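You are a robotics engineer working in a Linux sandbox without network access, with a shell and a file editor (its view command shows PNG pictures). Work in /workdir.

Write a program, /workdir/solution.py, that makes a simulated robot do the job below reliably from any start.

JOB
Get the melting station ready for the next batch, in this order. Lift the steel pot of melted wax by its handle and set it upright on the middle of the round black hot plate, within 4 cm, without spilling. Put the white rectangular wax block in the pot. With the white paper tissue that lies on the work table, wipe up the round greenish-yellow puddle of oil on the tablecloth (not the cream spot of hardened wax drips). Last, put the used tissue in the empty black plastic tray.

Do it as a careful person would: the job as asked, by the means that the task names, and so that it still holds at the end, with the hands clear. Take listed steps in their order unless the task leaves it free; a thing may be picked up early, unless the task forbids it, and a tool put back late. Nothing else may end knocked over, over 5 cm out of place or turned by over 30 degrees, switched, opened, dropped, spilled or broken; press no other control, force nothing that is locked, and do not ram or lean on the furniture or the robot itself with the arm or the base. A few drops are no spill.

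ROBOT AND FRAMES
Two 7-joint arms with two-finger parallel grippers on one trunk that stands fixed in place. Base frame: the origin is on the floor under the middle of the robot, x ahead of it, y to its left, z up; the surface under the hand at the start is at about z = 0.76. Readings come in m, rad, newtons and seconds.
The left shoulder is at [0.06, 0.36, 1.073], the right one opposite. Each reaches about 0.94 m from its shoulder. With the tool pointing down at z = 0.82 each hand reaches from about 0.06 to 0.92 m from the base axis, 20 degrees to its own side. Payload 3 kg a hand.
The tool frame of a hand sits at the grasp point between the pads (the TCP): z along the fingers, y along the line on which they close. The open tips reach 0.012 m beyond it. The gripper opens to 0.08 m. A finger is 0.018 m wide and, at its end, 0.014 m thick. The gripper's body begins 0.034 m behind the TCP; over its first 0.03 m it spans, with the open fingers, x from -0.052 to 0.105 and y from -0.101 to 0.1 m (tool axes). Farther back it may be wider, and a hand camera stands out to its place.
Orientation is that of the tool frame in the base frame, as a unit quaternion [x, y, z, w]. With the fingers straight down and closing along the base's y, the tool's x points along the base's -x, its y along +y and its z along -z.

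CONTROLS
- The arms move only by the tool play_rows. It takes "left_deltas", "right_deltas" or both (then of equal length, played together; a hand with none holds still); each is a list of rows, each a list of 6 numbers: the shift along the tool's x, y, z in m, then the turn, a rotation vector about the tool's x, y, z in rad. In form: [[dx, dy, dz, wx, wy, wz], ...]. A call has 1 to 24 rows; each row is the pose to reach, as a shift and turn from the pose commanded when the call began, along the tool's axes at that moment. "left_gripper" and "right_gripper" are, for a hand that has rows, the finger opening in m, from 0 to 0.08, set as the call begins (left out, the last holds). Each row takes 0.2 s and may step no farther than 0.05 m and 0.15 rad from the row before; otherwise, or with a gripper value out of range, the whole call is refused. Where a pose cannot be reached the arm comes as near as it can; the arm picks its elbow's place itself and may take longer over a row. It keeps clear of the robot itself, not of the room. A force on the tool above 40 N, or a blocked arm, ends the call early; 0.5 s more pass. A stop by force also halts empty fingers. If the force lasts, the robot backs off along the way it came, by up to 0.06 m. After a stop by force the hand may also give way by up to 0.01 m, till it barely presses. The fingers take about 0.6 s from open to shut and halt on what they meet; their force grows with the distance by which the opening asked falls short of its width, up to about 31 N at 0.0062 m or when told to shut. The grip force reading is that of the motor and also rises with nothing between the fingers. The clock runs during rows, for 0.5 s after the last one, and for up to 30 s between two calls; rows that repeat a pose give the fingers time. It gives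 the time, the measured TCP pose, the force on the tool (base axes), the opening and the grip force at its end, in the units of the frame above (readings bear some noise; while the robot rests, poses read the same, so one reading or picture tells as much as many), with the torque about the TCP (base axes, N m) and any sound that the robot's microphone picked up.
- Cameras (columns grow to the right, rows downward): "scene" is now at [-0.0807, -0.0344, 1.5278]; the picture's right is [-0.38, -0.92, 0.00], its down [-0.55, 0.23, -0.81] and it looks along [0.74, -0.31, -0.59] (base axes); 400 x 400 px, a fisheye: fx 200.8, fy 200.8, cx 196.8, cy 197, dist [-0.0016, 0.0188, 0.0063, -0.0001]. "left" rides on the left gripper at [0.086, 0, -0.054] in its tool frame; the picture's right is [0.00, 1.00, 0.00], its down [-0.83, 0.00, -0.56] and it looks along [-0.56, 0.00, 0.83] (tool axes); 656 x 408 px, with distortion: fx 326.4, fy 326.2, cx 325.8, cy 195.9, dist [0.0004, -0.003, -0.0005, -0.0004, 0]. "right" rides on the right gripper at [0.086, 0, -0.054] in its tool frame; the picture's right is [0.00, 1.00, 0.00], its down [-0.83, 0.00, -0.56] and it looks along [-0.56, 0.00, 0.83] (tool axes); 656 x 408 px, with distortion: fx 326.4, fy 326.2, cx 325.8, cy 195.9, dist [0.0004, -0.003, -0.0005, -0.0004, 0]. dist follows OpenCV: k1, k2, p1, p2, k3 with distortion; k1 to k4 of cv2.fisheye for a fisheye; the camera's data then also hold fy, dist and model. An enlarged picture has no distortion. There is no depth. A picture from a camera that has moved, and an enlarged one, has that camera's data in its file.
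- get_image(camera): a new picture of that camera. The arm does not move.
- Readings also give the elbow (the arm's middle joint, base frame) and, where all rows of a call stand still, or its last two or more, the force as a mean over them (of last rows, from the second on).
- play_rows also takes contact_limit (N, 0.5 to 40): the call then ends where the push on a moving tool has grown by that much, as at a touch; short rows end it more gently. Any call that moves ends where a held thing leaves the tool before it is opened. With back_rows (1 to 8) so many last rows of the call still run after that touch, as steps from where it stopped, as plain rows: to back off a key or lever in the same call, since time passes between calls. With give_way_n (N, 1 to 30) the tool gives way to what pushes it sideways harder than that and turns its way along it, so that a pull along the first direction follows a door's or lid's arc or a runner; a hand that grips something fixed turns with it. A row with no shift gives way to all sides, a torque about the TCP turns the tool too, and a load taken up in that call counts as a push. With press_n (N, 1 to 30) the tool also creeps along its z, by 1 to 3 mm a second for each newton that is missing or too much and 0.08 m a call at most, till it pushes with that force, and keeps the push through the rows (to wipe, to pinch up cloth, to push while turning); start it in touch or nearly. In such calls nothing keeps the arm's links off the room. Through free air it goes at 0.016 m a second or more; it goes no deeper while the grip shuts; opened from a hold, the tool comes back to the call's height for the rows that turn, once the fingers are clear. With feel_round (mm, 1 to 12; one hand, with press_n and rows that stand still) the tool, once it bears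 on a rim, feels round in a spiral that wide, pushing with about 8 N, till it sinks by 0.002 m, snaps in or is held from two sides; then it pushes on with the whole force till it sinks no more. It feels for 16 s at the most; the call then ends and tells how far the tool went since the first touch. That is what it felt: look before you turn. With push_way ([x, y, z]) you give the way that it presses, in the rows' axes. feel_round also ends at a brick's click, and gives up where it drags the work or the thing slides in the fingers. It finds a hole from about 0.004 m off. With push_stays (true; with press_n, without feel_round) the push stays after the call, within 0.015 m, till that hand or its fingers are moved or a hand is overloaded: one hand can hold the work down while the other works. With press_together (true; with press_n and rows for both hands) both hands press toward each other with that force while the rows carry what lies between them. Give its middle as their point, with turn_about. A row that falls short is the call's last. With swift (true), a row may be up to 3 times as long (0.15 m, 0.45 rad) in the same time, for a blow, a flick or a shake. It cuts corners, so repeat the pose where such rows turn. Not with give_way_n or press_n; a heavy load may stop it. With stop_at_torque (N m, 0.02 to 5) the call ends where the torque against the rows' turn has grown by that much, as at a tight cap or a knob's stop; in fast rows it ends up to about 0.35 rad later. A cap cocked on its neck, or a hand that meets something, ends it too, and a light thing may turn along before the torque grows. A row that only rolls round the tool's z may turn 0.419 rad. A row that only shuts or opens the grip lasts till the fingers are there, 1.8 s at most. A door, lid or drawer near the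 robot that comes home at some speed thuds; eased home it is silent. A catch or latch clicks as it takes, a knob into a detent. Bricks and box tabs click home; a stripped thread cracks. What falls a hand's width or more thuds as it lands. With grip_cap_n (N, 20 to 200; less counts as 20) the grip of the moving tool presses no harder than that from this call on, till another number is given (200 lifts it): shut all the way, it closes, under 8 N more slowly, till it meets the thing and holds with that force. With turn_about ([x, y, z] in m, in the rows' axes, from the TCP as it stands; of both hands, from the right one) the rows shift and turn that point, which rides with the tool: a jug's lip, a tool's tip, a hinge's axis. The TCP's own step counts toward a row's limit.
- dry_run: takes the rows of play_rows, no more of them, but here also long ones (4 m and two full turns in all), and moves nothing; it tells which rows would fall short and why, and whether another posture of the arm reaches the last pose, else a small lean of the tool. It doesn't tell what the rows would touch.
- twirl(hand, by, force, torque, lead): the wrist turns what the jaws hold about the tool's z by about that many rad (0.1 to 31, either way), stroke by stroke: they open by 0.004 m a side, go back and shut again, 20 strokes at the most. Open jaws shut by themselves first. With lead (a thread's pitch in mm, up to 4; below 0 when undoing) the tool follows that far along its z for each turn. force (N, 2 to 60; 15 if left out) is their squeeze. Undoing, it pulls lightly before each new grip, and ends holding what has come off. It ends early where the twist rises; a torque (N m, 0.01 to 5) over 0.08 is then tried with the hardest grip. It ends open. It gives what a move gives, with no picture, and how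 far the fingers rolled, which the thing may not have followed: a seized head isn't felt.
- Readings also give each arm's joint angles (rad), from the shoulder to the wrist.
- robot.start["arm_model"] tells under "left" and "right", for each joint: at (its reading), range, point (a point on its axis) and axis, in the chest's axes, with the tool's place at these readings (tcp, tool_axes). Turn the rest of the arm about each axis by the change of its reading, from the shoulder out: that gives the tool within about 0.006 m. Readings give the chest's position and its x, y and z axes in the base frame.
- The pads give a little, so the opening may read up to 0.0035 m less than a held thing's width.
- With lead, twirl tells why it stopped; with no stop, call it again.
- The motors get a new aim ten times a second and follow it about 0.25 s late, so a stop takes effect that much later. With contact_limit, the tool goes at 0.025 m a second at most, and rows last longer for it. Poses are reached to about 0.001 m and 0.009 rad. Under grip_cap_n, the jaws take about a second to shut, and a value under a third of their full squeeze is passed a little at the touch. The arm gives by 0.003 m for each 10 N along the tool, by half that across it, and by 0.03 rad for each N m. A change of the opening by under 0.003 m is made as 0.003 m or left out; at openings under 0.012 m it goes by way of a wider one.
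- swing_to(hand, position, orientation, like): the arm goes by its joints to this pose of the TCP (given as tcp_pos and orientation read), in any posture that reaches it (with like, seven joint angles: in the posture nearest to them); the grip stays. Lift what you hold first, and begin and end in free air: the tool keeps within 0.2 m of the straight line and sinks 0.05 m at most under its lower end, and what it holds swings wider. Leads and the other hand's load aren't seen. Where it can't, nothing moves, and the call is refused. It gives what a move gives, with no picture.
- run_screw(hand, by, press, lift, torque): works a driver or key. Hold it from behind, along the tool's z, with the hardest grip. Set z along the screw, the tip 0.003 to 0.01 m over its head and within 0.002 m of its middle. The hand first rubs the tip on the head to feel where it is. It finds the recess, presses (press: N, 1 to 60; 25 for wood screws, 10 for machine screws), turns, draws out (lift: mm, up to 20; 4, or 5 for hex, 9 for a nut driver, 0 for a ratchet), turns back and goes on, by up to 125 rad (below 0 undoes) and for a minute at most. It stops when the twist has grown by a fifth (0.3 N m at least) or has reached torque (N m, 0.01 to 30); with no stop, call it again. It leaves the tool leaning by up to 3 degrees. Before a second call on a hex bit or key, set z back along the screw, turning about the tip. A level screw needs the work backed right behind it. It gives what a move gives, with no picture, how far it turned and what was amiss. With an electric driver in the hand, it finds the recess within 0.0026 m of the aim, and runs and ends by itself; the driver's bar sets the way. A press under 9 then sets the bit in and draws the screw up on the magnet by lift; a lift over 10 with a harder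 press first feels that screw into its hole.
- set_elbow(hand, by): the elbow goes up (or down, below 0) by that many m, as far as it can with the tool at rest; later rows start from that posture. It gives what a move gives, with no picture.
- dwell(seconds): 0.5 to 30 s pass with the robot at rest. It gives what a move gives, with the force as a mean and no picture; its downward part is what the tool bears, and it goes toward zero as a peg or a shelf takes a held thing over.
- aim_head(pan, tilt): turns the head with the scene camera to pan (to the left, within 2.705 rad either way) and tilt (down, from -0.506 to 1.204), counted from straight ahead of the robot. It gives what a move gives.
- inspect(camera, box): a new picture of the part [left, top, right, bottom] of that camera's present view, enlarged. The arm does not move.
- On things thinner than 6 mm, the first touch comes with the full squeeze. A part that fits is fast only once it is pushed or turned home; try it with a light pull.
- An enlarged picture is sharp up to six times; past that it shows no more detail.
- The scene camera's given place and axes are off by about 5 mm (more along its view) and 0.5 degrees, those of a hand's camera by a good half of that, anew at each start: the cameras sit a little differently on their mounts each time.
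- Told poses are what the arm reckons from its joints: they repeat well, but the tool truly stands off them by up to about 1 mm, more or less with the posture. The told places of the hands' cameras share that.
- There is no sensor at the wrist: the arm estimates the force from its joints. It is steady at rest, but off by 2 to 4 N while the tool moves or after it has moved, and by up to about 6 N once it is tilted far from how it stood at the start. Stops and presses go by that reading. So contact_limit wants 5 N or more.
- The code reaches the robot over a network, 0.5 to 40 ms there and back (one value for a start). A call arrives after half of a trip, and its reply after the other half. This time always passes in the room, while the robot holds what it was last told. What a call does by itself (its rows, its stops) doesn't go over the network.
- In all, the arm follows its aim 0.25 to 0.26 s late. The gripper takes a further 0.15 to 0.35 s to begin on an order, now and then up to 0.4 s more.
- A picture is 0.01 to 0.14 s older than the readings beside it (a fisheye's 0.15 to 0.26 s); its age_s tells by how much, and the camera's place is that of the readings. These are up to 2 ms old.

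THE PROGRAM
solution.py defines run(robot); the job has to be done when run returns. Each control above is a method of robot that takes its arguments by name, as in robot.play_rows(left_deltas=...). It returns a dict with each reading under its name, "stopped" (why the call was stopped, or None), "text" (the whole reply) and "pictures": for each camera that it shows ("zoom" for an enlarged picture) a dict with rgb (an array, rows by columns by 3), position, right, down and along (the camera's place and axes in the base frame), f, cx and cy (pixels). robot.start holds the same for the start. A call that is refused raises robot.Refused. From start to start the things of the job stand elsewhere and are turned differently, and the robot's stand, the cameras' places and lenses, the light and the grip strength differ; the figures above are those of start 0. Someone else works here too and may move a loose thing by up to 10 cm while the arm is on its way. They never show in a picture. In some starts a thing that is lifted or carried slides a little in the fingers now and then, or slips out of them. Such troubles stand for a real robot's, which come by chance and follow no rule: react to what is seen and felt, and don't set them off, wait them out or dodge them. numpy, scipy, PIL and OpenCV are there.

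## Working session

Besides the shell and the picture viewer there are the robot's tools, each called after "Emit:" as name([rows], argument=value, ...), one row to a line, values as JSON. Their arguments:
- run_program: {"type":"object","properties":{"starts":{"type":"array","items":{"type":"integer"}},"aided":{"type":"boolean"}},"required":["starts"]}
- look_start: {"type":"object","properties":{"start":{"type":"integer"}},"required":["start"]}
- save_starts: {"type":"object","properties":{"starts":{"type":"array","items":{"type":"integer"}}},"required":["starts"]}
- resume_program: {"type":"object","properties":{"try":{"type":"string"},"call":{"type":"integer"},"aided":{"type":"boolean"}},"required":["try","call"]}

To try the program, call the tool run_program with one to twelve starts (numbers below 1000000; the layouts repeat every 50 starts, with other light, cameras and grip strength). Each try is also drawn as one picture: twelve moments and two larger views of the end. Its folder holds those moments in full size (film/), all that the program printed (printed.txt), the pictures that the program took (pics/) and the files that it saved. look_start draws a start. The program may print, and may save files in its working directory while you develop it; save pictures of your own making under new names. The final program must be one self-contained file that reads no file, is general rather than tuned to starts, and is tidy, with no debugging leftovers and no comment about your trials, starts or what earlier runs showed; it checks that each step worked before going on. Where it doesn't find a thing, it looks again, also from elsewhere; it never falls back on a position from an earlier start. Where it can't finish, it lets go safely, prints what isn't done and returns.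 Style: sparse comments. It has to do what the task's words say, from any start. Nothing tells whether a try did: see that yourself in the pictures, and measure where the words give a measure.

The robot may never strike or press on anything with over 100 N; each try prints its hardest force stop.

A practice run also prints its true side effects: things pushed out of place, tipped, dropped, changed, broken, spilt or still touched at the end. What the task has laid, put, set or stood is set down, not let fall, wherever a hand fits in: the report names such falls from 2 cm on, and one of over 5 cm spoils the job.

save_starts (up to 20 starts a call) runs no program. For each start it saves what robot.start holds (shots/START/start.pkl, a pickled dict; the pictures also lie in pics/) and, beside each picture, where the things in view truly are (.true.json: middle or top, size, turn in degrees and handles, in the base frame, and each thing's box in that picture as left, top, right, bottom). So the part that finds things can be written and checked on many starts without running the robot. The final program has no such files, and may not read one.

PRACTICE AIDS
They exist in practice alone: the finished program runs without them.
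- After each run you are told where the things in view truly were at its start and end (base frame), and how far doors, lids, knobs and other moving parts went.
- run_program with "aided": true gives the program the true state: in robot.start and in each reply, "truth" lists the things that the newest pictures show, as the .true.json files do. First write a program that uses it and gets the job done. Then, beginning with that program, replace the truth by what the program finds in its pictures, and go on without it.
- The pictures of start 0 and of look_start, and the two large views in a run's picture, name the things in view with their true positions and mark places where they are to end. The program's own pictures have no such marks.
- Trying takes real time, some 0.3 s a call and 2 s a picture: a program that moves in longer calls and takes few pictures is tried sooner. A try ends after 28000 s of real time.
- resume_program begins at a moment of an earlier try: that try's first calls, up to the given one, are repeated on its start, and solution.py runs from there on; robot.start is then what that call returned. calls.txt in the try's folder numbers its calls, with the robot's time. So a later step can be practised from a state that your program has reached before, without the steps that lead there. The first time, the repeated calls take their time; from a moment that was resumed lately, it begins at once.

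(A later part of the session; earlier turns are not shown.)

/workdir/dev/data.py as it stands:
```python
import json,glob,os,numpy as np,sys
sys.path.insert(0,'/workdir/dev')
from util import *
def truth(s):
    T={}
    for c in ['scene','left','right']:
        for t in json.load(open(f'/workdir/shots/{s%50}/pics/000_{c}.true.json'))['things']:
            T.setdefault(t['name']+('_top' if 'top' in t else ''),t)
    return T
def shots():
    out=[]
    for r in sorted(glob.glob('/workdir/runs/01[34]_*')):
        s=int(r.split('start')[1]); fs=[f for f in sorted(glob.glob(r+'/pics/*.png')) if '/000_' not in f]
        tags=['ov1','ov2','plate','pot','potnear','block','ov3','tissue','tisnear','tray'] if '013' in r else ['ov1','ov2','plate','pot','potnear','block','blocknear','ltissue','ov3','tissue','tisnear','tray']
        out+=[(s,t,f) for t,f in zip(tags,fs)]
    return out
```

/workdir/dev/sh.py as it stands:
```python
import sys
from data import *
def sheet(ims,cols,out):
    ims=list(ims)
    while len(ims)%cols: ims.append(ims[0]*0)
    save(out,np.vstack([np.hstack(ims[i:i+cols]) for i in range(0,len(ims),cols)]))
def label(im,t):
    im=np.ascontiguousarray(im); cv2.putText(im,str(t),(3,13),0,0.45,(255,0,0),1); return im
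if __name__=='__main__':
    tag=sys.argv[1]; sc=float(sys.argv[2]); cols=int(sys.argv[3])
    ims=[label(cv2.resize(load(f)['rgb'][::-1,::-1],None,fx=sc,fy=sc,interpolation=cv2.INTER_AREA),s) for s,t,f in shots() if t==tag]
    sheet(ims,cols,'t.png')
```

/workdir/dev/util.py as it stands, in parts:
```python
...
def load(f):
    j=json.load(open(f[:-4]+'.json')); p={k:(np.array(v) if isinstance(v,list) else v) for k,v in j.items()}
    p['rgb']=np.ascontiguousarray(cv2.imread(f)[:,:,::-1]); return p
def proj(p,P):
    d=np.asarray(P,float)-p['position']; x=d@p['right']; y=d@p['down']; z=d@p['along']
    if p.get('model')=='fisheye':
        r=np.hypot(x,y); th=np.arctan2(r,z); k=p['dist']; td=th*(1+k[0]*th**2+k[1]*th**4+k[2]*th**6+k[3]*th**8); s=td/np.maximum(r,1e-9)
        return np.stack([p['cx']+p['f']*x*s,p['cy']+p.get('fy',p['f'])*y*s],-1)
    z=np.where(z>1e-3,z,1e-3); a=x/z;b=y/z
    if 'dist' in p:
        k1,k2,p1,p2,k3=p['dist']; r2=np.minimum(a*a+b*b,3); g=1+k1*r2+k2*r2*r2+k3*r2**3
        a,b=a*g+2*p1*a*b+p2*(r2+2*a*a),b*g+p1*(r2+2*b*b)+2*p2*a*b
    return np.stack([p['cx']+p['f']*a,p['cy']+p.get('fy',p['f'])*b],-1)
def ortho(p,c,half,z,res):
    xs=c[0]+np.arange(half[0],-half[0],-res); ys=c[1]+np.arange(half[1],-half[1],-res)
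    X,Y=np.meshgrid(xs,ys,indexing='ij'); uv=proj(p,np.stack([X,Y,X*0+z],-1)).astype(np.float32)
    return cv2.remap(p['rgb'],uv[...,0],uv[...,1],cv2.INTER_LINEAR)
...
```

View /workdir/dev/t.png

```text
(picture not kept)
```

```bash
cd /workdir/src; cat > a_head.py <<'E'
"""Pot onto the hot plate, wax block into the pot, oil wiped up, tissue into the tray."""
from collections import namedtuple

import cv2
import numpy as np
from scipy import ndimage
from scipy.spatial.transform import Rotation

TABLE = 0.76
UP = np.array([0.0, 0.0, 1.0])
DOWN = np.diag([-1.0, 1.0, -1.0])
CAMERA = np.array([0.086, 0.0, -0.054])
CAMERA_DOWN = 0.595  # the lean of the tool at which its camera looks straight down
TIPS = 0.012
FINGER = [[(-0.002, 0.014), (0.016, 0.014), (0.016, -0.008), (-0.002, -0.008)],
          [(0.003, -0.008), (0.016, 0.002), (0.046, -0.036), (0.022, -0.036)]]

PLATE_TOP, PLATE_RADIUS = TABLE + 0.072, 0.045
POT_RIM, POT_RADIUS, POT_WAX, POT_HANDLE = 0.064, 0.059, 0.016, 0.0575
BLOCK = (0.050, 0.036, 0.018)
TISSUE = (0.094, 0.043, 0.007)
TRAY = (0.200, 0.085, 0.024)

Spot = namedtuple('Spot', 'xy angle')


def unit(angle):
    return np.array([np.cos(angle), np.sin(angle)])


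def at(xy, z):
    xy = np.asarray(xy, float)
    return np.concatenate([xy, np.broadcast_to(z, xy.shape[:-1])[..., None]], -1)


def turned(points, angle):
    c, s = np.cos(angle), np.sin(angle)
    x, y = points[..., 0], points[..., 1]
    return np.stack([c * x - s * y, s * x + c * y], -1)


def wrap(angle, period=2 * np.pi):
    return (angle + period / 2) % period - period / 2


def gap(a, b):
    return float(np.linalg.norm(np.asarray(a) - np.asarray(b)))


def ramp(value, zero, one):
    return np.clip((value - zero) / (one - zero), 0, 1)


def lattice(*axes):
    return np.stack(np.meshgrid(*axes, indexing='ij'), -1)


E
cat > b_view.py <<'E'
class View:
    """A hand camera's picture, with the fingers masked out."""

    def __init__(self, picture, tcp, axes, opening, white=None):
        self.rgb = np.asarray(picture['rgb'], np.float32)
        self.eye = np.array(picture['position'], float)
        self.axes = np.array([picture[k] for k in ('right', 'down', 'along')], float)
        self.focal = np.array([picture['f'], picture.get('fy', picture['f'])])
        self.middle = np.array([picture['cx'], picture['cy']])
        self.dist = picture.get('dist', [0.0] * 5)
        self.clear = np.ones(self.rgb.shape[:2], np.uint8)
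        for side in (-1, 1):
            for part in FINGER:
                corners = [(x, side * (opening / 2 + y), z) for y, z in part for x in (-0.011, 0.011)]
                outline = self.pixels(tcp + np.array(corners) @ axes.T)
                cv2.fillConvexPoly(self.clear, cv2.convexHull(outline.astype(np.int32)), 0)
        self.white = self.cloth_colour() if white is None else white

    def cloth_colour(self):
        colours = cv2.GaussianBlur(self.rgb, (0, 0), 1.5)[self.clear > 0]
        unclipped = colours[colours.max(1) < 250]
        level = unclipped.mean(1)
        return np.median(unclipped[level >= np.percentile(level, 75)], 0)

    def pixels(self, points):
        local = (points - self.eye) @ self.axes.T
        ab = local[..., :2] / np.maximum(local[..., 2:], 1e-3)
        a, b = ab[..., 0], ab[..., 1]
        k1, k2, p1, p2, k3 = self.dist
        r2 = np.minimum(a * a + b * b, 2.0)
        bent = ab * (1 + r2 * (k1 + r2 * (k2 + r2 * k3)))[..., None]
        skew = np.stack([2 * p1 * a * b + p2 * (r2 + 2 * a * a), p1 * (r2 + 2 * b * b) + 2 * p2 * a * b], -1)
        return self.middle + self.focal * (bent + skew * (r2 < 2.0)[..., None])


class Plan:
    """A view redrawn as a map of the level plane at height z, in log colours against the cloth's."""

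    def __init__(self, view, centre, half, z, cell):
        n = int(np.ceil(half / cell))
        steps = np.arange(-n, n + 1) * cell
        self.cell, self.xy = cell, np.asarray(centre) + lattice(steps, steps)
        uv = view.pixels(at(self.xy, z)).astype(np.float32)
        blur = max(0.3, 0.4 * cell * view.focal[0] / (view.eye[2] - z))
        rgb = cv2.remap(cv2.GaussianBlur(view.rgb, (0, 0), blur), uv, None, cv2.INTER_LINEAR,
                        borderMode=cv2.BORDER_REPLICATE)
        self.seen = cv2.remap(view.clear, uv, None, cv2.INTER_NEAREST) > 0
        red, green, blue = np.moveaxis(np.log((rgb + 6) / (view.white + 6)), -1, 0)
        self.light = (red + green + blue) / 3
        self.warm = red - blue
        self.green = green - (red + blue) / 2 - 0.25 * self.warm  # shadows leave this unchanged

    def smooth(self, field, sigma):
        return ndimage.gaussian_filter(field, sigma / self.cell)

    def slope(self, field, sigma):
        """The gradient per millimetre, as x + iy."""
        dx, dy = np.gradient(self.smooth(field, sigma), self.cell * 1000)
        return (dx + 1j * dy) * ndimage.binary_erosion(self.seen, iterations=2)

    def grain(self, sigma, faint):
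        """Edge strength from 0 to 1, with twice the angle of the edge's normal as its phase."""
        slopes = self.slope(self.light, sigma), 2 * self.slope(self.green, 1.5 * sigma)
        square = self.smooth(sum(s * s for s in slopes), sigma)
        power = self.smooth(sum(abs(s) ** 2 for s in slopes), sigma)
        return square / (power + faint * np.sqrt(power) + 1e-9)

    def take(self, field, xy):
        index = np.moveaxis((xy - self.xy[0, 0]) / self.cell, -1, 0)
        return ndimage.map_coordinates(field, index, order=1)

    def sweep(self, field, points):
        """The field's mean over the points, for every place of their origin."""
        index = np.round(points.reshape(-1, 2) / self.cell).astype(int)
        n = abs(index).max()
        kernel = np.zeros((2 * n + 1, 2 * n + 1), np.float32)
        np.add.at(kernel, tuple((index + n).T), 1 / len(index))
        return cv2.filter2D(field.astype(np.float32), -1, kernel, borderType=cv2.BORDER_CONSTANT)

    def best(self, score, centre, reach):
        score = np.where(np.linalg.norm(self.xy - centre, axis=-1) <= reach, score, -1)
        index = np.unravel_index(score.argmax(), score.shape)
        return float(score[index]), self.xy[index]


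def polish(score, xy, angle, shift, turn):
    """Climbs to the best of score(xy, angle) on ever finer grids."""
    moves = lattice(*[np.linspace(-1, 1, 5)] * 3).reshape(-1, 3)
    for scale in (1, 0.5, 0.25, 0.1):
        places = xy + moves[:, None, :2] * shift * scale
        angles = angle + moves[:, 2:] * turn * scale
        scores = score(places, angles)
        xy, angle = places[scores.argmax(), 0], angles[scores.argmax(), 0]
    return Spot(xy, float(angle)), float(scores.max())


def ring(radius, count=60):
    return radius * unit(np.arange(count) * 2 * np.pi / count).T


def patch(length, width, step):
    return lattice(*[np.linspace(-s / 2, s / 2, max(2, int(s / step))) for s in (length, width)]).reshape(-1, 2)


E
cat > c_see.py <<'E'
def fit_rectangle(view, centre, reach, size, fill, least):
    """The rectangle of this size with the clearest outline, filled as fill(plan) asks."""
    length, width, height = size
    t = np.linspace(-0.42, 0.42, 15)
    sides = np.array([np.c_[t * length, t * 0 + k * width / 2] for k in (-1, 1)] +
                     [np.c_[t * 0 + k * length / 2, t * width] for k in (-1, 1)])
    phases = np.array([-1, -1, 1, 1])
    inside = patch(length - 0.012, width - 0.012, 0.004)
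    sigma = max(0.001, width / 40)

    plan = Plan(view, centre, reach + 0.6 * length, TABLE + height, 0.002)
    grain, filled = plan.grain(sigma + 0.0005, 0.012), fill(plan) * plan.seen
    found = []
    for angle in np.arange(0, np.pi, np.pi / 36):
        across = (grain * np.exp(-2j * angle)).real
        edges = np.array([plan.sweep(across * k, turned(side, angle)) for side, k in zip(sides, phases)])
        score = (2 * edges.mean(0) + edges.min(0)) / 3 * plan.sweep(filled, turned(inside, angle))
        found.append((*plan.best(score, centre, reach), angle))
    score, xy, angle = max(found, key=lambda f: f[0])
    DEBUG['score'] = score
    if score < least:
        return None

    plan = Plan(view, xy, length, TABLE + height, 0.001)
    grain = plan.grain(sigma, 0.08)

    def outline(places, angles):
        edges = plan.take(grain, places + turned(sides.reshape(-1, 2), angles))
        return ((edges * np.exp(-2j * angles)).real * np.repeat(phases, len(t))).mean(1)

    return polish(outline, xy, angle, 0.003, 0.06)[0]


def plain(plan):
    return ramp(abs(plan.slope(plan.light, 0.001)), 0.05, 0.02)


def see_block(view, centre, reach):
    def fill(plan):
        green = plan.smooth(plan.green, 0.002)
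        return (plain(plan) * ramp(green, 0.008, 0.022) * ramp(green, 0.075, 0.055) * ramp(plan.light, -1.2, -0.9)
                * ramp(plan.warm + 0.35 * np.minimum(plan.light, 0), 0.14, 0.08))
    return fit_rectangle(view, centre, reach, BLOCK, fill, 0.3)


def see_tissue(view, centre, reach):
    def fill(plan):
        return plain(plan) * ramp(abs(plan.smooth(plan.green, 0.002)), 0.04, 0.02) * ramp(plan.light, -0.9, -0.6)
    return fit_rectangle(view, centre, reach, TISSUE, fill, 0.3)


def see_tray(view, centre, reach):
    def fill(plan):
        return ramp(plan.light, -0.45, -0.8)
    return fit_rectangle(view, centre, reach, TRAY, fill, 0.35)


def fit_dark_disc(plan, centre, reach, radius, fill=1.0):
    """Where a circle of this radius best runs from dark inside to bright outside."""
    slope = plan.slope(plan.light, 0.0012)
    slope /= abs(slope) + 0.08
    outward = ring(1.0)
    score = np.zeros(slope.shape, np.float32)
    for normal in outward:
        rise = slope.real * normal[0] + slope.imag * normal[1]
        score += ndimage.shift(rise, -np.round(normal * radius / plan.cell), order=0) / len(outward)
    score, xy = plan.best(score * fill, centre, reach)

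    def rim(places, angles):
        return (plan.take(slope, places + radius * outward) * (outward[:, 0] - 1j * outward[:, 1])).real.mean(1)

    return polish(rim, xy, 0.0, 0.002, 0.0)[0].xy, score


def see_plate(view, centre, reach):
    plan = Plan(view, centre, reach + 0.06, PLATE_TOP, 0.0015)
    black = ramp(plan.light, -0.4, -0.7) * ramp(abs(plan.smooth(plan.warm, 0.003)), 0.4, 0.25) * plan.seen
    fill = plan.sweep(black, patch(0.055, 0.055, 0.004))
    xy, score = fit_dark_disc(plan, centre, reach, PLATE_RADIUS, fill)
    DEBUG['score'] = score
    return Spot(xy, 0.0) if score > 0.3 else None


def see_bowl(view, centre, reach, foot):
    """The middle of the pot's rim: found by the wax, placed by the rim."""
    plan = Plan(view, centre, reach + 0.05, foot + POT_WAX, 0.002)
    wax = (plan.smooth(plan.warm, 0.002) > 0.45) & (plan.smooth(plan.green, 0.002) > 0.06) & plan.seen
    share, xy = plan.best(plan.smooth(wax.astype(float), 0.025), centre, reach)
    DEBUG['wax'] = share
    if share < 0.3:
        return None
    plan = Plan(view, xy, 0.11, foot + POT_RIM, 0.001)
    xy, score = fit_dark_disc(plan, xy, 0.035, POT_RADIUS)
    DEBUG['rim'] = score
    return xy if score > 0.2 else None


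def see_pot(view, centre, reach, foot=TABLE):
    """The bowl's middle, and the heading that points away from the handle."""
    bowl = see_bowl(view, centre, reach, foot)
    if bowl is None:
        return None
    plan = Plan(view, bowl, 0.2, foot + POT_HANDLE, 0.001)
    grain = plan.grain(0.001, 0.04)
    back = np.linspace(0.074, 0.17, 40)
    spread = np.interp(back, [0.07, 0.14], [0.0158, 0.0115])
    wires = np.array([np.c_[-back, k * spread] for k in (-1, 1)])
    angles = np.arange(-np.pi, np.pi, 0.004)[:, None, None]
    along = -(plan.take(grain, bowl + turned(wires, angles)) * np.exp(-2j * angles)).real
    seen = plan.take(plan.seen.astype(float), bowl + turned(wires, angles)).sum(-1)
    score = along.sum(-1) / np.maximum(seen, 15)
    score = ndimage.gaussian_filter1d(score.mean(1) + score.min(1), 2, mode='wrap') / 2
    DEBUG['score'] = score.max(); DEBUG['second'] = score[abs(wrap(angles[:, 0, 0] - angles[score.argmax(), 0, 0])) > 0.08].max()
    return Spot(bowl, float(angles[score.argmax(), 0, 0])) if score.max() > 0.2 else None


E
cd ../dev; cat > ev.py <<'E'
import sys,time
from sh import *
DEBUG={}
for f in ('a_head','b_view','c_see'): exec(open(f'/workdir/src/{f}.py').read())
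C=np.array([[0,1,0],[-0.829,0,-0.56],[-0.56,0,0.829]])
def mkview(f,w=0.08,white=None):
    p=load(f); A=np.array([p['right'],p['down'],p['along']]).T@C
    return View(p,p['position']-A@CAMERA,A,w,white)
S=shots(); W={}
for s,t,f in S:
    if t=='ov1': W[s,'left']=mkview(f).white
    if t=='ov3': W[s,'right']=mkview(f).white
def V(s,t,f): return mkview(f,0.04 if t in('tisnear','tray') else 0.08,W[s,'left' if 'left' in f else 'right'])
def tru(s,k):
    T=truth(s)
    if k=='pot':
        t=T['melting pot']; a=np.radians(t['yaw']+90); return np.array(t['centre'][:2])+0.05*unit(a),a,2*np.pi
    if k=='plate': return np.array(T['hot plate_top']['top'][:2]),0,np.pi
    if k=='block': return np.array(T['wax block']['centre'][:2]),np.radians(T['wax block']['yaw']),np.pi
    if k=='tissue': return np.array(T['paper tissue']['centre'][:2]),np.radians(63.4),np.pi
    if k=='tray': return np.array(T['black plastic tray']['centre'][:2]),np.radians(T['black plastic tray']['yaw']),np.pi
if __name__=='__main__':
    k=sys.argv[1]
    for tag in sys.argv[2:]:
        out=[]; t0=time.time()
        for s,t,f in S:
            if t!=tag: continue
            v=V(s,t,f); xy,a,per=tru(s,k); DEBUG.clear()
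            c,r=(v.eye[:2],0.4) if tag.startswith('ov') else (xy+0.01,0.13)
            r=globals()['see_'+k](v,c,r)
            d=' '.join(f'{x:.2f}' for x in DEBUG.values())
            out.append(f'{s}:[{d}] '+('--' if r is None else f'{(r.xy-xy)[0]*1000:.0f},{(r.xy-xy)[1]*1000:.0f},{np.degrees(wrap(r.angle-a,per)):.0f}'))
        print(k,tag,f'{(time.time()-t0)/len(out):.1f}s',' | '.join(out))
E
python ev.py pot ov1 pot potnear; python ev.py plate ov1 ov2 plate pot; python ev.py block ov1 ov3 ov2 block blocknear; python ev.py tissue ov1 ov2 ov3 tissue ltissue tisnear;  python ev.py tray ov1 ov2 ov3 tray
```

```text
< truncated: earlier output is in /tmp/bash_jobs.1000/fcc1347885a1/stdout >
-300,-467,0 | 58:[0.24] -- | 64:[0.34] -357,-485,0 | 75:[0.30] -351,-525,0 | 50:[0.33] -311,-483,0 | 51:[0.34] -298,-483,0 | 57:[0.32] -313,-427,0 | 62:[0.36] -274,-455,0 | 66:[0.19] -- | 69:[0.22] -- | 73:[0.36] -373,-523,0 | 76:[0.31] -263,-399,0 | 77:[0.31] -227,-490,0 | 79:[0.20] --
plate ov2 0.7s 52:[0.70] 1,-3,0 | 58:[0.56] 2,1,0 | 64:[0.64] 1,0,0 | 75:[0.60] 2,-0,0 | 50:[0.66] -0,7,0 | 51:[0.57] 3,0,0 | 57:[0.60] 1,3,0 | 62:[0.46] 2,-5,0 | 66:[0.62] 2,2,0 | 69:[0.64] 3,-1,0 | 73:[0.61] -2,-2,0 | 76:[0.59] 2,5,0 | 77:[0.59] 1,3,0 | 79:[0.65] 1,2,0
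plate plate 0.1s 52:[0.70] 2,-1,0 | 58:[0.66] 1,1,0 | 64:[0.66] 0,1,0 | 75:[0.68] 2,0,0 | 50:[0.69] 1,6,0 | 51:[0.62] 2,0,0 | 57:[0.69] -0,2,0 | 62:[0.55] 0,-4,0 | 66:[0.66] 1,2,0 | 69:[0.69] 2,-1,0 | 73:[0.62] -2,-1,0 | 76:[0.62] 3,5,0 | 77:[0.66] 1,3,0 | 79:[0.68] 1,2,0
plate pot 0.1s 52:[0.00] -- | 58:[0.00] -- | 64:[0.00] -- | 75:[-0.00] -- | 50:[0.00] -- | 51:[0.00] -- | 57:[0.00] -- | 62:[-0.00] -- | 66:[0.00] -- | 69:[0.00] -- | 73:[0.00] -- | 76:[0.00] -- | 77:[0.00] -- | 79:[0.00] --
block ov1 2.1s 52:[0.66] 0,-0,0 | 58:[0.61] 0,-0,0 | 64:[0.65] 1,0,0 | 75:[0.28] -- | 50:[0.21] -- | 51:[0.69] 2,-0,-0 | 57:[0.66] 0,3,-0 | 62:[0.23] -- | 66:[0.18] -- | 69:[0.72] 4,-0,-0 | 73:[0.30] 99,56,35 | 76:[0.63] 2,3,1 | 77:[0.62] 2,4,0 | 79:[0.29] --
block ov3 2.1s 52:[0.59] -1,-1,0 | 58:[0.09] -- | 64:[0.68] 2,0,0 | 75:[0.62] -0,-1,1 | 50:[0.64] -0,-2,0 | 51:[0.35] 5,1,0 | 57:[0.71] -1,1,0 | 62:[0.71] 3,1,1 | 66:[0.69] 2,-3,0 | 69:[0.56] 5,-4,1 | 73:[0.37] 106,45,38 | 76:[0.53] 1,-2,0 | 77:[0.61] -0,-2,1 | 79:[0.46] -1,-1,-1
block ov2 1.8s 52:[0.13] -- | 58:[0.17] -- | 64:[0.12] -- | 75:[0.12] -- | 50:[0.16] -- | 51:[0.15] -- | 57:[0.16] -- | 62:[0.09] -- | 66:[0.15] -- | 69:[0.12] -- | 73:[0.12] -- | 76:[0.31] 145,206,-67 | 77:[0.23] -- | 79:[0.16] --
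block block 0.5s 52:[0.68] 1,-1,-0 | 58:[0.67] 1,1,-0 | 64:[0.70] 1,1,-0 | 75:[0.68] 2,-0,1 | 50:[0.73] 0,6,0 | 51:[0.71] 2,-0,-0 | 57:[0.71] 0,2,2 | 62:[0.75] -0,-5,0 | 66:[0.67] 1,1,1 | 69:[0.72] 2,0,0 | 73:[0.72] -3,-2,-0 | 76:[0.65] 3,4,1 | 77:[0.70] 1,2,-0 | 79:[0.73] 1,2,-0
block blocknear 0.3s 50:[0.72] -2,4,-0 | 51:[0.67] 3,-3,0 | 57:[0.55] -2,-5,-1 | 62:[0.57] 4,-2,0 | 66:[0.59] -2,2,0 | 69:[0.34] 57,-78,79 | 73:[0.64] -1,-2,-0 | 76:[0.44] 4,4,-0 | 77:[0.65] -3,1,0 | 79:[0.57] -1,2,-1
tissue ov1 3.2s 52:[0.48] -2,-1,-2 | 58:[0.46] 0,0,-3 | 64:[0.50] -1,-1,-2 | 75:[0.53] -0,-1,-2 | 50:[0.50] -3,9,-2 | 51:[0.49] 2,-2,-2 | 57:[0.48] -2,3,-2 | 62:[0.43] 2,-8,-2 | 66:[0.52] 2,1,-1 | 69:[0.50] 1,-1,-2 | 73:[0.51] -5,-5,-3 | 76:[0.49] 1,4,-2 | 77:[0.52] 1,4,-2 | 79:[0.52] -3,3,-2
tissue ov2 3.6s 52:[0.43] 2,0,1 | 58:[0.46] 2,-1,1 | 64:[0.47] 1,-0,2 | 75:[0.47] 1,-0,-1 | 50:[0.49] 1,11,2 | 51:[0.44] 4,-3,2 | 57:[0.49] 3,3,1 | 62:[0.30] -- | 66:[0.47] 4,0,1 | 69:[0.47] 4,-2,-1 | 73:[0.44] -4,-5,1 | 76:[0.43] 4,2,3 | 77:[0.46] 3,2,2 | 79:[0.45] -0,4,1
tissue ov3 3.6s 52:[0.65] -1,-1,-1 | 58:[0.26] -- | 64:[0.65] 2,1,-1 | 75:[0.62] -1,0,-2 | 50:[0.65] -5,-1,-1 | 51:[0.63] 8,0,-2 | 57:[0.68] -1,0,-1 | 62:[0.64] 3,-0,-1 | 66:[0.63] -1,-2,-2 | 69:[0.63] 3,-4,-2 | 73:[0.61] 1,-5,-2 | 76:[0.62] -3,-3,-2 | 77:[0.61] -0,-1,-1 | 79:[0.61] -5,-1,-2
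tissue tissue 0.6s 52:[0.72] -1,-0,0 | 58:[0.62] 0,-3,0 | 64:[0.71] 2,-2,0 | 75:[0.73] -1,-3,0 | 50:[0.71] -3,-2,-0 | 51:[0.69] 5,-3,0 | 57:[0.72] -1,-0,0 | 62:[0.72] 2,-3,0 | 66:[0.71] 1,-4,-0 | 69:[0.71] 0,-3,0 | 73:[0.70] 2,-3,-1 | 76:[0.70] -1,-3,-1 | 77:[0.71] -1,-3,0 | 79:[0.70] -2,-2,-1
tissue ltissue 0.6s 50:[0.74] -0,5,-0 | 51:[0.72] 1,-3,0 | 57:[0.73] -1,-0,-0 | 62:[0.72] -0,-7,0 | 66:[0.74] 0,0,0 | 69:[0.72] 3,-3,0 | 73:[0.71] -3,-4,-0 | 76:[0.73] 3,2,-0 | 77:[0.74] 1,1,0 | 79:[0.73] 1,1,-0
tissue tisnear 0.6s 52:[0.57] -0,-2,-1 | 58:[0.59] 2,-5,-1 | 64:[0.60] 5,-3,-1 | 75:[0.60] 0,-3,-1 | 50:[0.64] -3,-3,-0 | 51:[0.61] 8,-7,-1 | 57:[0.62] 3,-2,-1 | 62:[0.62] 2,-4,0 | 66:[0.62] -0,-5,-1 | 69:[0.64] 0,-6,-2 | 73:[0.62] 1,-5,-1 | 76:[0.65] -1,-4,-0 | 77:[0.64] 1,-3,-1 | 79:[0.61] -2,-3,-1
Still running in the background as job /tmp/bash_jobs.1000/fcc1347885a1 (pid 2620).
```

```bash
sleep 100; head -4 /tmp/bash_jobs.1000/fcc1347885a1/stdout; tail -4 /tmp/bash_jobs.1000/fcc1347885a1/stdout | grep tray; cat /tmp/bash_jobs.1000/fcc1347885a1/stderr
```

```text
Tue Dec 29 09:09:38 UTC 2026
pot ov1 0.3s 52:[0.84 0.65 0.43 0.36] 1,-2,-2 | 58:[0.84 0.63 0.38 0.12] 2,1,1 | 64:[0.85 0.56 0.28 0.25] -1,-6,-114 | 75:[0.84 0.56 0.47 0.31] 2,-0,-2 | 50:[0.85 0.62 0.25 0.22] -3,2,-3 | 51:[0.85 0.48 0.30 0.27] 2,4,1 | 57:[0.83 0.63 0.39 0.18] 0,1,1 | 62:[0.83 0.58 0.35 0.11] 4,-5,-1 | 66:[0.85 0.63 0.28 0.24] -2,-4,-2 | 69:[0.84 0.54 0.37 0.31] 2,1,-1 | 73:[0.85 0.51 0.25 0.23] -3,-8,-5 | 76:[0.85 0.50 0.42 0.29] 1,8,0 | 77:[0.85 0.43 0.37 0.34] 0,7,0 | 79:[0.84 0.62 0.26 0.23] -2,-3,-3
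pot pot 0.2s 52:[0.83 0.55 0.31 0.29] -3,-6,-3 | 58:[0.84 0.52 0.33 0.23] -1,-4,-1 | 64:[0.84 0.51 0.36 0.29] -2,-4,-110 | 75:[0.84 0.53 0.32 0.31] -1,-6,-99 | 50:[0.84 0.53 0.31 0.24] -2,1,-1 | 51:[0.85 0.45 0.33 0.22] 1,-5,-1 | 57:[0.84 0.54 0.32 0.27] -4,-3,-0 | 62:[0.84 0.42 0.31 0.16] -2,-11,-4 | 66:[0.84 0.50 0.32 0.22] -1,-3,-0 | 69:[0.84 0.52 0.30 0.23] -1,-4,-0 | 73:[0.84 0.49 0.34 0.29] -4,-7,-91 | 76:[0.85 0.46 0.33 0.24] 1,0,-0 | 77:[0.85 0.47 0.34 0.27] -1,-2,-89 | 79:[0.84 0.52 0.29 0.24] -2,-3,-1
pot potnear 0.2s 52:[0.82 0.43 0.44 0.15] -1,-1,-0 | 58:[0.84 0.39 0.49 0.25] -1,3,1 | 64:[0.84 0.35 0.46 0.22] -3,2,1 | 75:[0.84 0.39 0.38 0.16] -2,1,1 | 50:[0.83 0.39 0.42 0.23] -1,6,0 | 51:[0.84 0.32 0.44 0.18] -3,-6,-3 | 57:[0.83 0.41 0.42 0.26] -2,2,1 | 62:[0.85 0.36 0.35 0.18] -5,-10,-4 | 66:[0.84 0.36 0.43 0.23] -2,3,1 | 69:[0.84 0.38 0.45 0.24] -1,2,1 | 73:[0.84 0.34 0.45 0.22] -4,-0,2 | 76:[0.85 0.31 0.39 0.21] 0,4,-0 | 77:[0.85 0.32 0.42 0.17] -2,3,0 | 79:[0.83 0.39 0.43 0.23] -1,2,1
tray ov1 6.2s 52:[0.33] -- | 58:[0.30] -- | 64:[0.26] -- | 75:[0.28] -- | 50:[0.80] 1,13,0 | 51:[0.26] -- | 57:[0.32] -- | 62:[0.26] -- | 66:[0.25] -- | 69:[0.24] -- | 73:[0.28] -- | 76:[0.82] 4,4,0 | 77:[0.80] 3,4,0 | 79:[0.25] --
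tray ov2 6.7s 52:[0.28] -- | 58:[0.30] -- | 64:[0.26] -- | 75:[0.25] -- | 50:[0.34] -- | 51:[0.33] -- | 57:[0.31] -- | 62:[0.31] -- | 66:[0.30] -- | 69:[0.30] -- | 73:[0.29] -- | 76:[0.33] -- | 77:[0.27] -- | 79:[0.32] --
tray ov3 6.3s 52:[0.81] -1,1,-0 | 58:[0.62] 15,2,-0 | 64:[0.77] 4,0,1 | 75:[0.83] 1,0,1 | 50:[0.86] 1,2,0 | 51:[0.66] 6,-3,-0 | 57:[0.79] 0,2,0 | 62:[0.74] 1,14,0 | 66:[0.72] 3,1,-0 | 69:[0.42] 1,6,-4 | 73:[0.51] 5,6,0 | 76:[0.89] 0,-0,0 | 77:[0.88] 2,-2,0 | 79:[0.84] -3,4,0
tray tray 1.2s 52:[0.74] -0,1,0 | 58:[0.34] -- | 64:[0.87] 2,0,0 | 75:[0.88] -1,-1,1 | 50:[0.42] -2,-1,0 | 51:[0.85] 6,-2,0 | 57:[0.41] -1,2,0 | 62:[0.89] 3,-1,-1 | 66:[0.61] 0,-2,0 | 69:[0.42] -0,-3,-0 | 73:[0.91] 1,-2,0 | 76:[0.41] 0,0,0 | 77:[0.42] 1,-1,0 | 79:[0.42] -2,0,-0
```

```bash
cd /workdir/dev; python - <<'E'
from ev import *
ims=[]
for s,tag in ((50,'tray'),(57,'tray'),(76,'tray'),(69,'ov3'),(58,'tray'),(64,'tray')):
    f=[f for a,t,f in S if a==s and t==tag][0]; v=V(s,tag,f); xy,a,_=tru(s,'tray')
    pl=Plan(v,xy,0.13,0.784,0.00115); print(s,np.round(np.percentile(pl.take(pl.light,xy+turned(patch(0.18,0.07,0.004),a)),[5,25,50,75,95]),2))
    ims.append(label(ortho(load(f),xy,(0.13,0.13),0.784,0.00115)[:226,:226],s))
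for s in (64,73,62,75,77,58):
    f=[f for a,t,f in S if a==s and t=='pot'][0]; v=V(s,'pot',f); xy,a,_=tru(s,'pot')
    ims.append(label(ortho(load(f),xy-[0.05,0],(0.15,0.15),0.8175,0.0013)[:226,:226],s))
for s in (64,73,62,75,77,58):
    f=[f for a,t,f in S if a==s and t=='pot'][0]; v=V(s,'pot',f); xy,a,_=tru(s,'pot')
    pl=Plan(v,xy-[0.05,0],0.15,0.8175,0.001); g=-(pl.grain(0.0007,0.05)*np.exp(-2j*a)).real
    ims.append(cv2.resize(np.dstack([(ramp(g,0,1)*255).astype(np.uint8)[::-1,::-1]]*3),(226,226),interpolation=cv2.INTER_AREA))
sheet(ims,6,'t.png')
E
```

```text
50 [-1.77 -1.37 -1.2  -1.1  -1.05]
57 [-1.95 -1.25 -1.08 -0.99 -0.94]
76 [-1.95 -1.28 -1.15 -1.03 -0.92]
69 [-2.57 -1.16 -1.03 -0.95 -0.89]
58 [-1.92 -1.05 -0.93 -0.89 -0.46]
64 [-2.25 -1.43 -1.24 -1.02 -0.73]
```

View /workdir/dev/t.png

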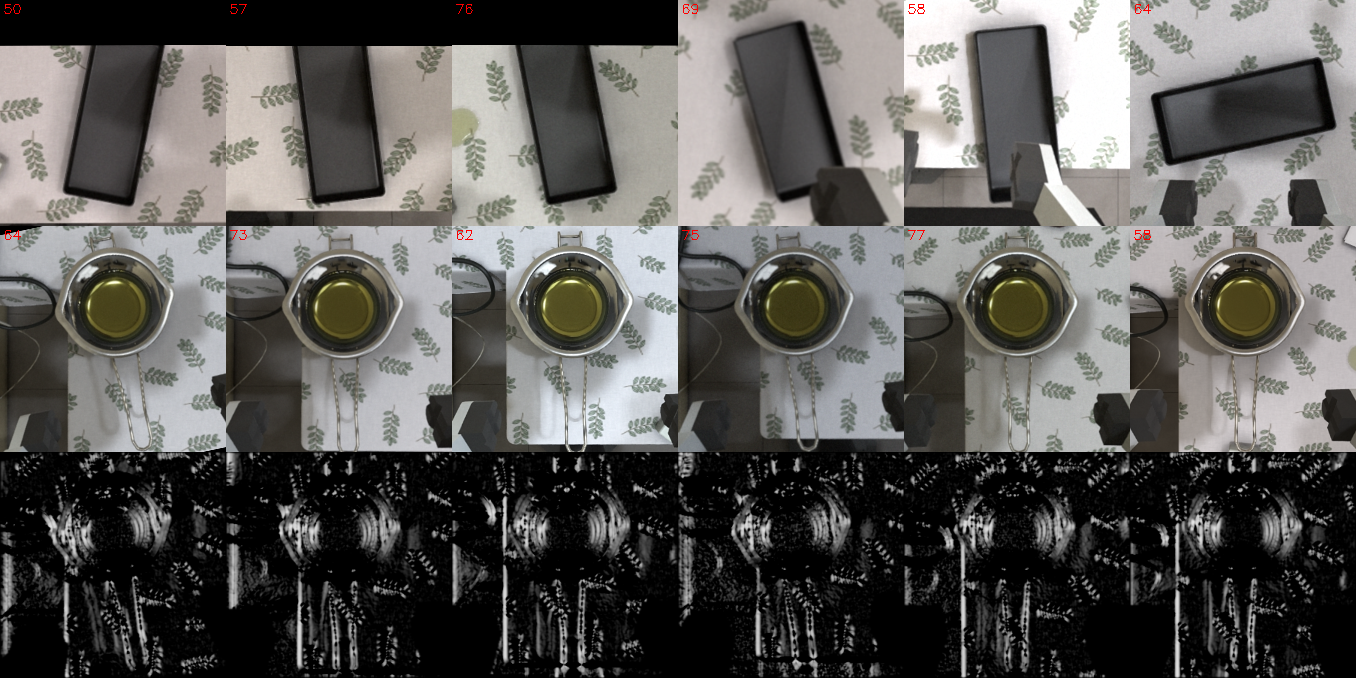

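```bash
cd /workdir/src; python - <<'E'
s=open('c_see.py').read()
i=s.index('def see_pot')
s=s[:i]+'''def see_pot(view, centre, reach, foot=TABLE):
    """The bowl's middle, and the heading that points away from the wire handle."""
    bowl = see_bowl(view, centre, reach, foot)
    if bowl is None:
        return None
    low, high = Plan(view, bowl, 0.19, foot + POT_HANDLE, 0.001), Plan(view, bowl, 0.09, foot + POT_RIM, 0.001)
    wire_grain, rim_grain, seen = low.grain(0.0007, 0.05), high.grain(0.0007, 0.1), low.seen.astype(float)
    back = np.linspace(0.073, 0.17, 36)
    spread = np.interp(back, [0.07, 0.14], [0.0158, 0.0115])
    wires = np.array([np.c_[-back, k * spread + edge] for k in (-1, 1) for edge in (-0.0017, 0.0017)])
    round_part = np.concatenate([np.linspace(-1, 1, 20), np.pi + np.linspace(-1, 1, 20)])
    rims = np.concatenate([r * unit(round_part).T for r in (POT_RADIUS, POT_RADIUS + 0.008)])

    def handle(places, angles):
        points = places[:, None] + turned(wires, angles[:, None])
        edges = -(low.take(wire_grain, points) * np.exp(-2j * angles[:, None])).real
        edges = edges.sum(-1) / np.maximum(low.take(seen, points).sum(-1), 14)
        return (edges.mean(1) + edges.reshape(-1, 2, 2).mean(2).min(1)) / 2

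    def whole(places, angles):
        edges = high.take(rim_grain, places + turned(rims, angles)) * np.exp(-2j * (angles + np.tile(round_part, 2)))
        return handle(places, angles) + edges.real.mean(1)

    angles, aside = lattice(np.arange(-np.pi, np.pi, 0.012), np.arange(-0.0075, 0.008, 0.0015)).reshape(-1, 2).T
    places = bowl + aside[:, None] * unit(angles + np.pi / 2).T
    scores = handle(places[:, None], angles[:, None])
    best = scores.argmax()
    DEBUG['score'] = scores.max(); DEBUG['second'] = scores[abs(wrap(angles - angles[best])) > 0.15].max()
    if scores[best] < 0.25:
        return None
    return polish(whole, places[best], angles[best], 0.003, 0.03)[0]


'''
s=s.replace("plan = Plan(view, centre, reach + 0.6 * length, TABLE + height, 0.002)","plan = Plan(view, centre, reach + 0.6 * length, TABLE + height, max(0.002, width / 25))")
s=s.replace("BLOCK, fill, 0.3)","BLOCK, fill, 0.42)").replace("TISSUE, fill, 0.3)","TISSUE, fill, 0.36)").replace("TRAY, fill, 0.35)","TRAY, fill, 0.48)").replace("Spot(xy, 0.0) if score > 0.3 else","Spot(xy, 0.0) if score > 0.42 else")
open('c_see.py','w').write(s)
E
cd ../dev; python ev.py pot ov1 pot potnear ov3; python ev.py tray ov1 ov3
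```

```text
pot ov1 0.3s 52:[0.84 0.65 0.39 0.30] 1,-2,-1 | 58:[0.84 0.63 0.36 0.11] 1,-1,-0 | 64:[0.85 0.56 0.25 0.23] -2,-1,-114 | 75:[0.84 0.56 0.44 0.29] 1,-1,-1 | 50:[0.85 0.62 0.28 0.21] -1,5,-1 | 51:[0.85 0.48 0.26 0.23] -1,2,0 | 57:[0.83 0.63 0.37 0.14] -0,1,-0 | 62:[0.83 0.58 0.32 0.09] 4,-5,0 | 66:[0.85 0.63 0.33 0.23] 0,-1,-1 | 69:[0.84 0.54 0.33 0.31] 2,-2,-1 | 73:[0.85 0.51 0.27 0.23] -2,-5,-113 | 76:[0.85 0.50 0.35 0.25] -0,9,2 | 77:[0.85 0.43 0.34 0.27] -4,7,-92 | 79:[0.84 0.62 0.29 0.23] 0,-1,-2
pot pot 0.3s 52:[0.83 0.55 0.36 0.22] 1,-1,0 | 58:[0.84 0.52 0.33 0.22] 1,-0,-0 | 64:[0.84 0.51 0.30 0.29] -3,1,0 | 75:[0.84 0.53 0.27 0.26] 1,-3,-122 | 50:[0.84 0.53 0.29 0.22] -0,7,1 | 51:[0.85 0.45 0.32 0.20] 0,0,0 | 57:[0.84 0.54 0.28 0.26] -1,3,1 | 62:[0.84 0.42 0.37 0.17] -3,-4,0 | 66:[0.84 0.50 0.33 0.22] 4,2,1 | 69:[0.84 0.52 0.28 0.22] 1,2,1 | 73:[0.84 0.49 0.30 0.26] -5,-2,0 | 76:[0.85 0.46 0.33 0.20] 0,6,1 | 77:[0.85 0.47 0.31 0.29] -3,4,-90 | 79:[0.84 0.52 0.28 0.22] 0,1,-0
pot potnear 0.3s 52:[0.82 0.43 0.42 0.19] -1,-0,-0 | 58:[0.84 0.39 0.48 0.25] -1,2,0 | 64:[0.84 0.35 0.47 0.29] -3,1,1 | 75:[0.84 0.39 0.36 0.15] -1,-1,-0 | 50:[0.83 0.39 0.41 0.24] -1,5,0 | 51:[0.84 0.32 0.46 0.22] -1,0,0 | 57:[0.83 0.41 0.39 0.26] -3,2,1 | 62:[0.85 0.36 0.41 0.16] -3,-4,-0 | 66:[0.84 0.36 0.44 0.23] -2,2,1 | 69:[0.84 0.38 0.43 0.24] -1,1,0 | 73:[0.84 0.34 0.43 0.23] -5,-2,0 | 76:[0.85 0.31 0.41 0.20] 0,5,1 | 77:[0.85 0.32 0.42 0.20] -2,3,1 | 79:[0.83 0.39 0.41 0.25] -1,1,0
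pot ov3 0.3s 52:[0.49 0.23 0.10 0.05] -- | 58:[0.76 0.49 0.35 0.26] 1,-1,-91 | 64:[0.73 0.33 0.39 0.27] 3,-3,-3 | 75:[0.10] -- | 50:[0.75 0.47 0.41 0.19] -5,-6,-2 | 51:[0.75 0.31 0.40 0.16] 2,0,-2 | 57:[0.78 0.37 0.39 0.37] 0,-3,-3 | 62:[0.76 0.40 0.29 0.25] 6,2,-118 | 66:[0.76 0.44 0.39 0.18] 1,-3,-1 | 69:[0.71 0.35 0.39 0.13] 3,-9,-2 | 73:[0.71 0.38 0.40 0.19] 3,-10,-1 | 76:[0.72 0.35 0.31 0.24] 1,-18,4 | 77:[0.46 0.27 0.17 0.13] -- | 79:[0.76 0.50 0.43 0.24] -4,-6,-2
tray ov1 2.3s 52:[0.31] -- | 58:[0.29] -- | 64:[0.25] -- | 75:[0.26] -- | 50:[0.74] 2,13,0 | 51:[0.24] -- | 57:[0.31] -- | 62:[0.26] -- | 66:[0.23] -- | 69:[0.23] -- | 73:[0.27] -- | 76:[0.81] 4,5,0 | 77:[0.78] 3,4,0 | 79:[0.24] --
tray ov3 2.6s 52:[0.78] -0,1,-0 | 58:[0.51] 15,2,-0 | 64:[0.74] 4,0,1 | 75:[0.80] 1,0,1 | 50:[0.85] 1,2,0 | 51:[0.64] 6,-3,-0 | 57:[0.77] 0,2,0 | 62:[0.71] 1,14,0 | 66:[0.70] 3,2,-0 | 69:[0.39] -- | 73:[0.49] 5,7,0 | 76:[0.88] 0,0,0 | 77:[0.85] 2,-2,0 | 79:[0.81] -3,4,0
```

```bash
cd /workdir/src; python - <<'E'
s=open('c_see.py').read()
s=s.replace("low.grain(0.0007, 0.05)","low.grain(0.0007, 0.025)")
s=s.replace("for k in (-1, 1) for edge in (-0.0017, 0.0017)])","for k in (-1, 1) for edge in (-0.0017, 0.0017, -0.007, 0.007)])")
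s=s.replace("""        return (edges.mean(1) + edges.reshape(-1, 2, 2).mean(2).min(1)) / 2""","""        each = edges.reshape(-1, 2, 4) @ [0.5, 0.5, -0.25, -0.25]
        return (each.mean(1) + each.min(1)) / 2""")
s=s.replace("np.arange(-np.pi, np.pi, 0.012)","np.arange(-1.25, 1.25, 0.012)")
open('c_see.py','w').write(s)
E
cd ../dev; python ev.py pot ov1 pot potnear | sed 's/\[0\... 0\... /[/g'
```

```text
pot ov1 0.4s 52:[0.47 0.27] 1,-3,-1 | 58:[0.46 0.12] 1,-0,-0 | 64:[0.18 0.14] -- | 75:[0.50 0.27] 1,-1,-1 | 50:[0.37 0.08] -1,5,-1 | 51:[0.34 0.10] 0,1,-0 | 57:[0.45 0.12] -0,1,-0 | 62:[0.39 0.12] 4,-5,0 | 66:[0.39 0.11] 0,-1,-1 | 69:[0.43 0.09] 2,-3,-1 | 73:[0.30 0.15] -5,-1,0 | 76:[0.42 0.23] -0,8,1 | 77:[0.36 0.16] -0,5,0 | 79:[0.38 0.08] 1,1,-1
pot pot 0.4s 52:[0.41 0.14] 1,-1,0 | 58:[0.35 0.15] 4,2,0 | 64:[0.33 0.10] -2,1,0 | 75:[0.27 0.13] 0,0,0 | 50:[0.35 0.14] 1,6,0 | 51:[0.38 0.13] 0,0,0 | 57:[0.36 0.15] -1,2,1 | 62:[0.41 0.15] -3,-4,0 | 66:[0.38 0.15] -1,1,0 | 69:[0.30 0.11] 1,-0,0 | 73:[0.36 0.14] -4,-2,0 | 76:[0.36 0.16] 0,6,1 | 77:[0.35 0.13] -2,3,1 | 79:[0.34 0.12] 1,3,1
pot potnear 0.3s 52:[0.47 0.13] -1,0,0 | 58:[0.56 0.13] -1,2,0 | 64:[0.57 0.20] -3,1,0 | 75:[0.39 0.18] -1,-0,-0 | 50:[0.50 0.14] -2,5,0 | 51:[0.53 0.13] -1,1,0 | 57:[0.51 0.14] -3,3,1 | 62:[0.51 0.13] -3,-4,-0 | 66:[0.53 0.13] -2,2,1 | 69:[0.53 0.14] -1,1,1 | 73:[0.46 0.20] -5,-1,0 | 76:[0.46 0.15] -0,5,1 | 77:[0.51 0.10] -2,3,1 | 79:[0.53 0.14] -1,2,0
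```

```bash
cd /workdir/dev; ls ../runs/012_start0/pics/*.png ../runs/011_start0/pics/*.png| tr '\n' ' '; python - <<'E'
from ev import *
import glob
ims=[]
for r in ('012','011'):
  fs=sorted(glob.glob(f'/workdir/runs/{r}_start0/pics/*left.png'))[1:]
  for f in fs[:5]:
    ims.append(label(ortho(load(f),(0.498,-0.099),(0.075,0.075),0.76,0.0006)[:250,:250],r+f[-13:-4]))
  while len(ims)%5: ims.append(ims[0]*0)
fs=sorted(glob.glob(f'/workdir/runs/012_start0/pics/*right.png'))[1:]
for f in fs[:5]: ims.append(label(load(f)['rgb'][158:,203:453].copy(),f[-13:-4]))
sheet(ims,5,'t.png')
E
```

```text
../runs/011_start0/pics/000_left.png ../runs/011_start0/pics/000_right.png ../runs/011_start0/pics/000_scene.png ../runs/011_start0/pics/002_left.png ../runs/011_start0/pics/009_right.png ../runs/011_start0/pics/012_left.png ../runs/011_start0/pics/013_right.png ../runs/011_start0/pics/017_left.png ../runs/011_start0/pics/020_left.png ../runs/011_start0/pics/023_left.png ../runs/011_start0/pics/026_left.png ../runs/011_start0/pics/029_left.png ../runs/011_start0/pics/032_left.png ../runs/011_start0/pics/034_left.png ../runs/011_start0/pics/035_right.png ../runs/012_start0/pics/000_left.png ../runs/012_start0/pics/000_right.png ../runs/012_start0/pics/000_scene.png ../runs/012_start0/pics/002_left.png ../runs/012_start0/pics/010_right.png ../runs/012_start0/pics/012_right.png ../runs/012_start0/pics/014_left.png ../runs/012_start0/pics/019_right.png ../runs/012_start0/pics/022_left.png ../runs/012_start0/pics/027_right.png ../runs/012_start0/pics/030_left.png ../runs/012_start0/pics/035_right.png ../runs/012_start0/pics/038_left.png 
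```

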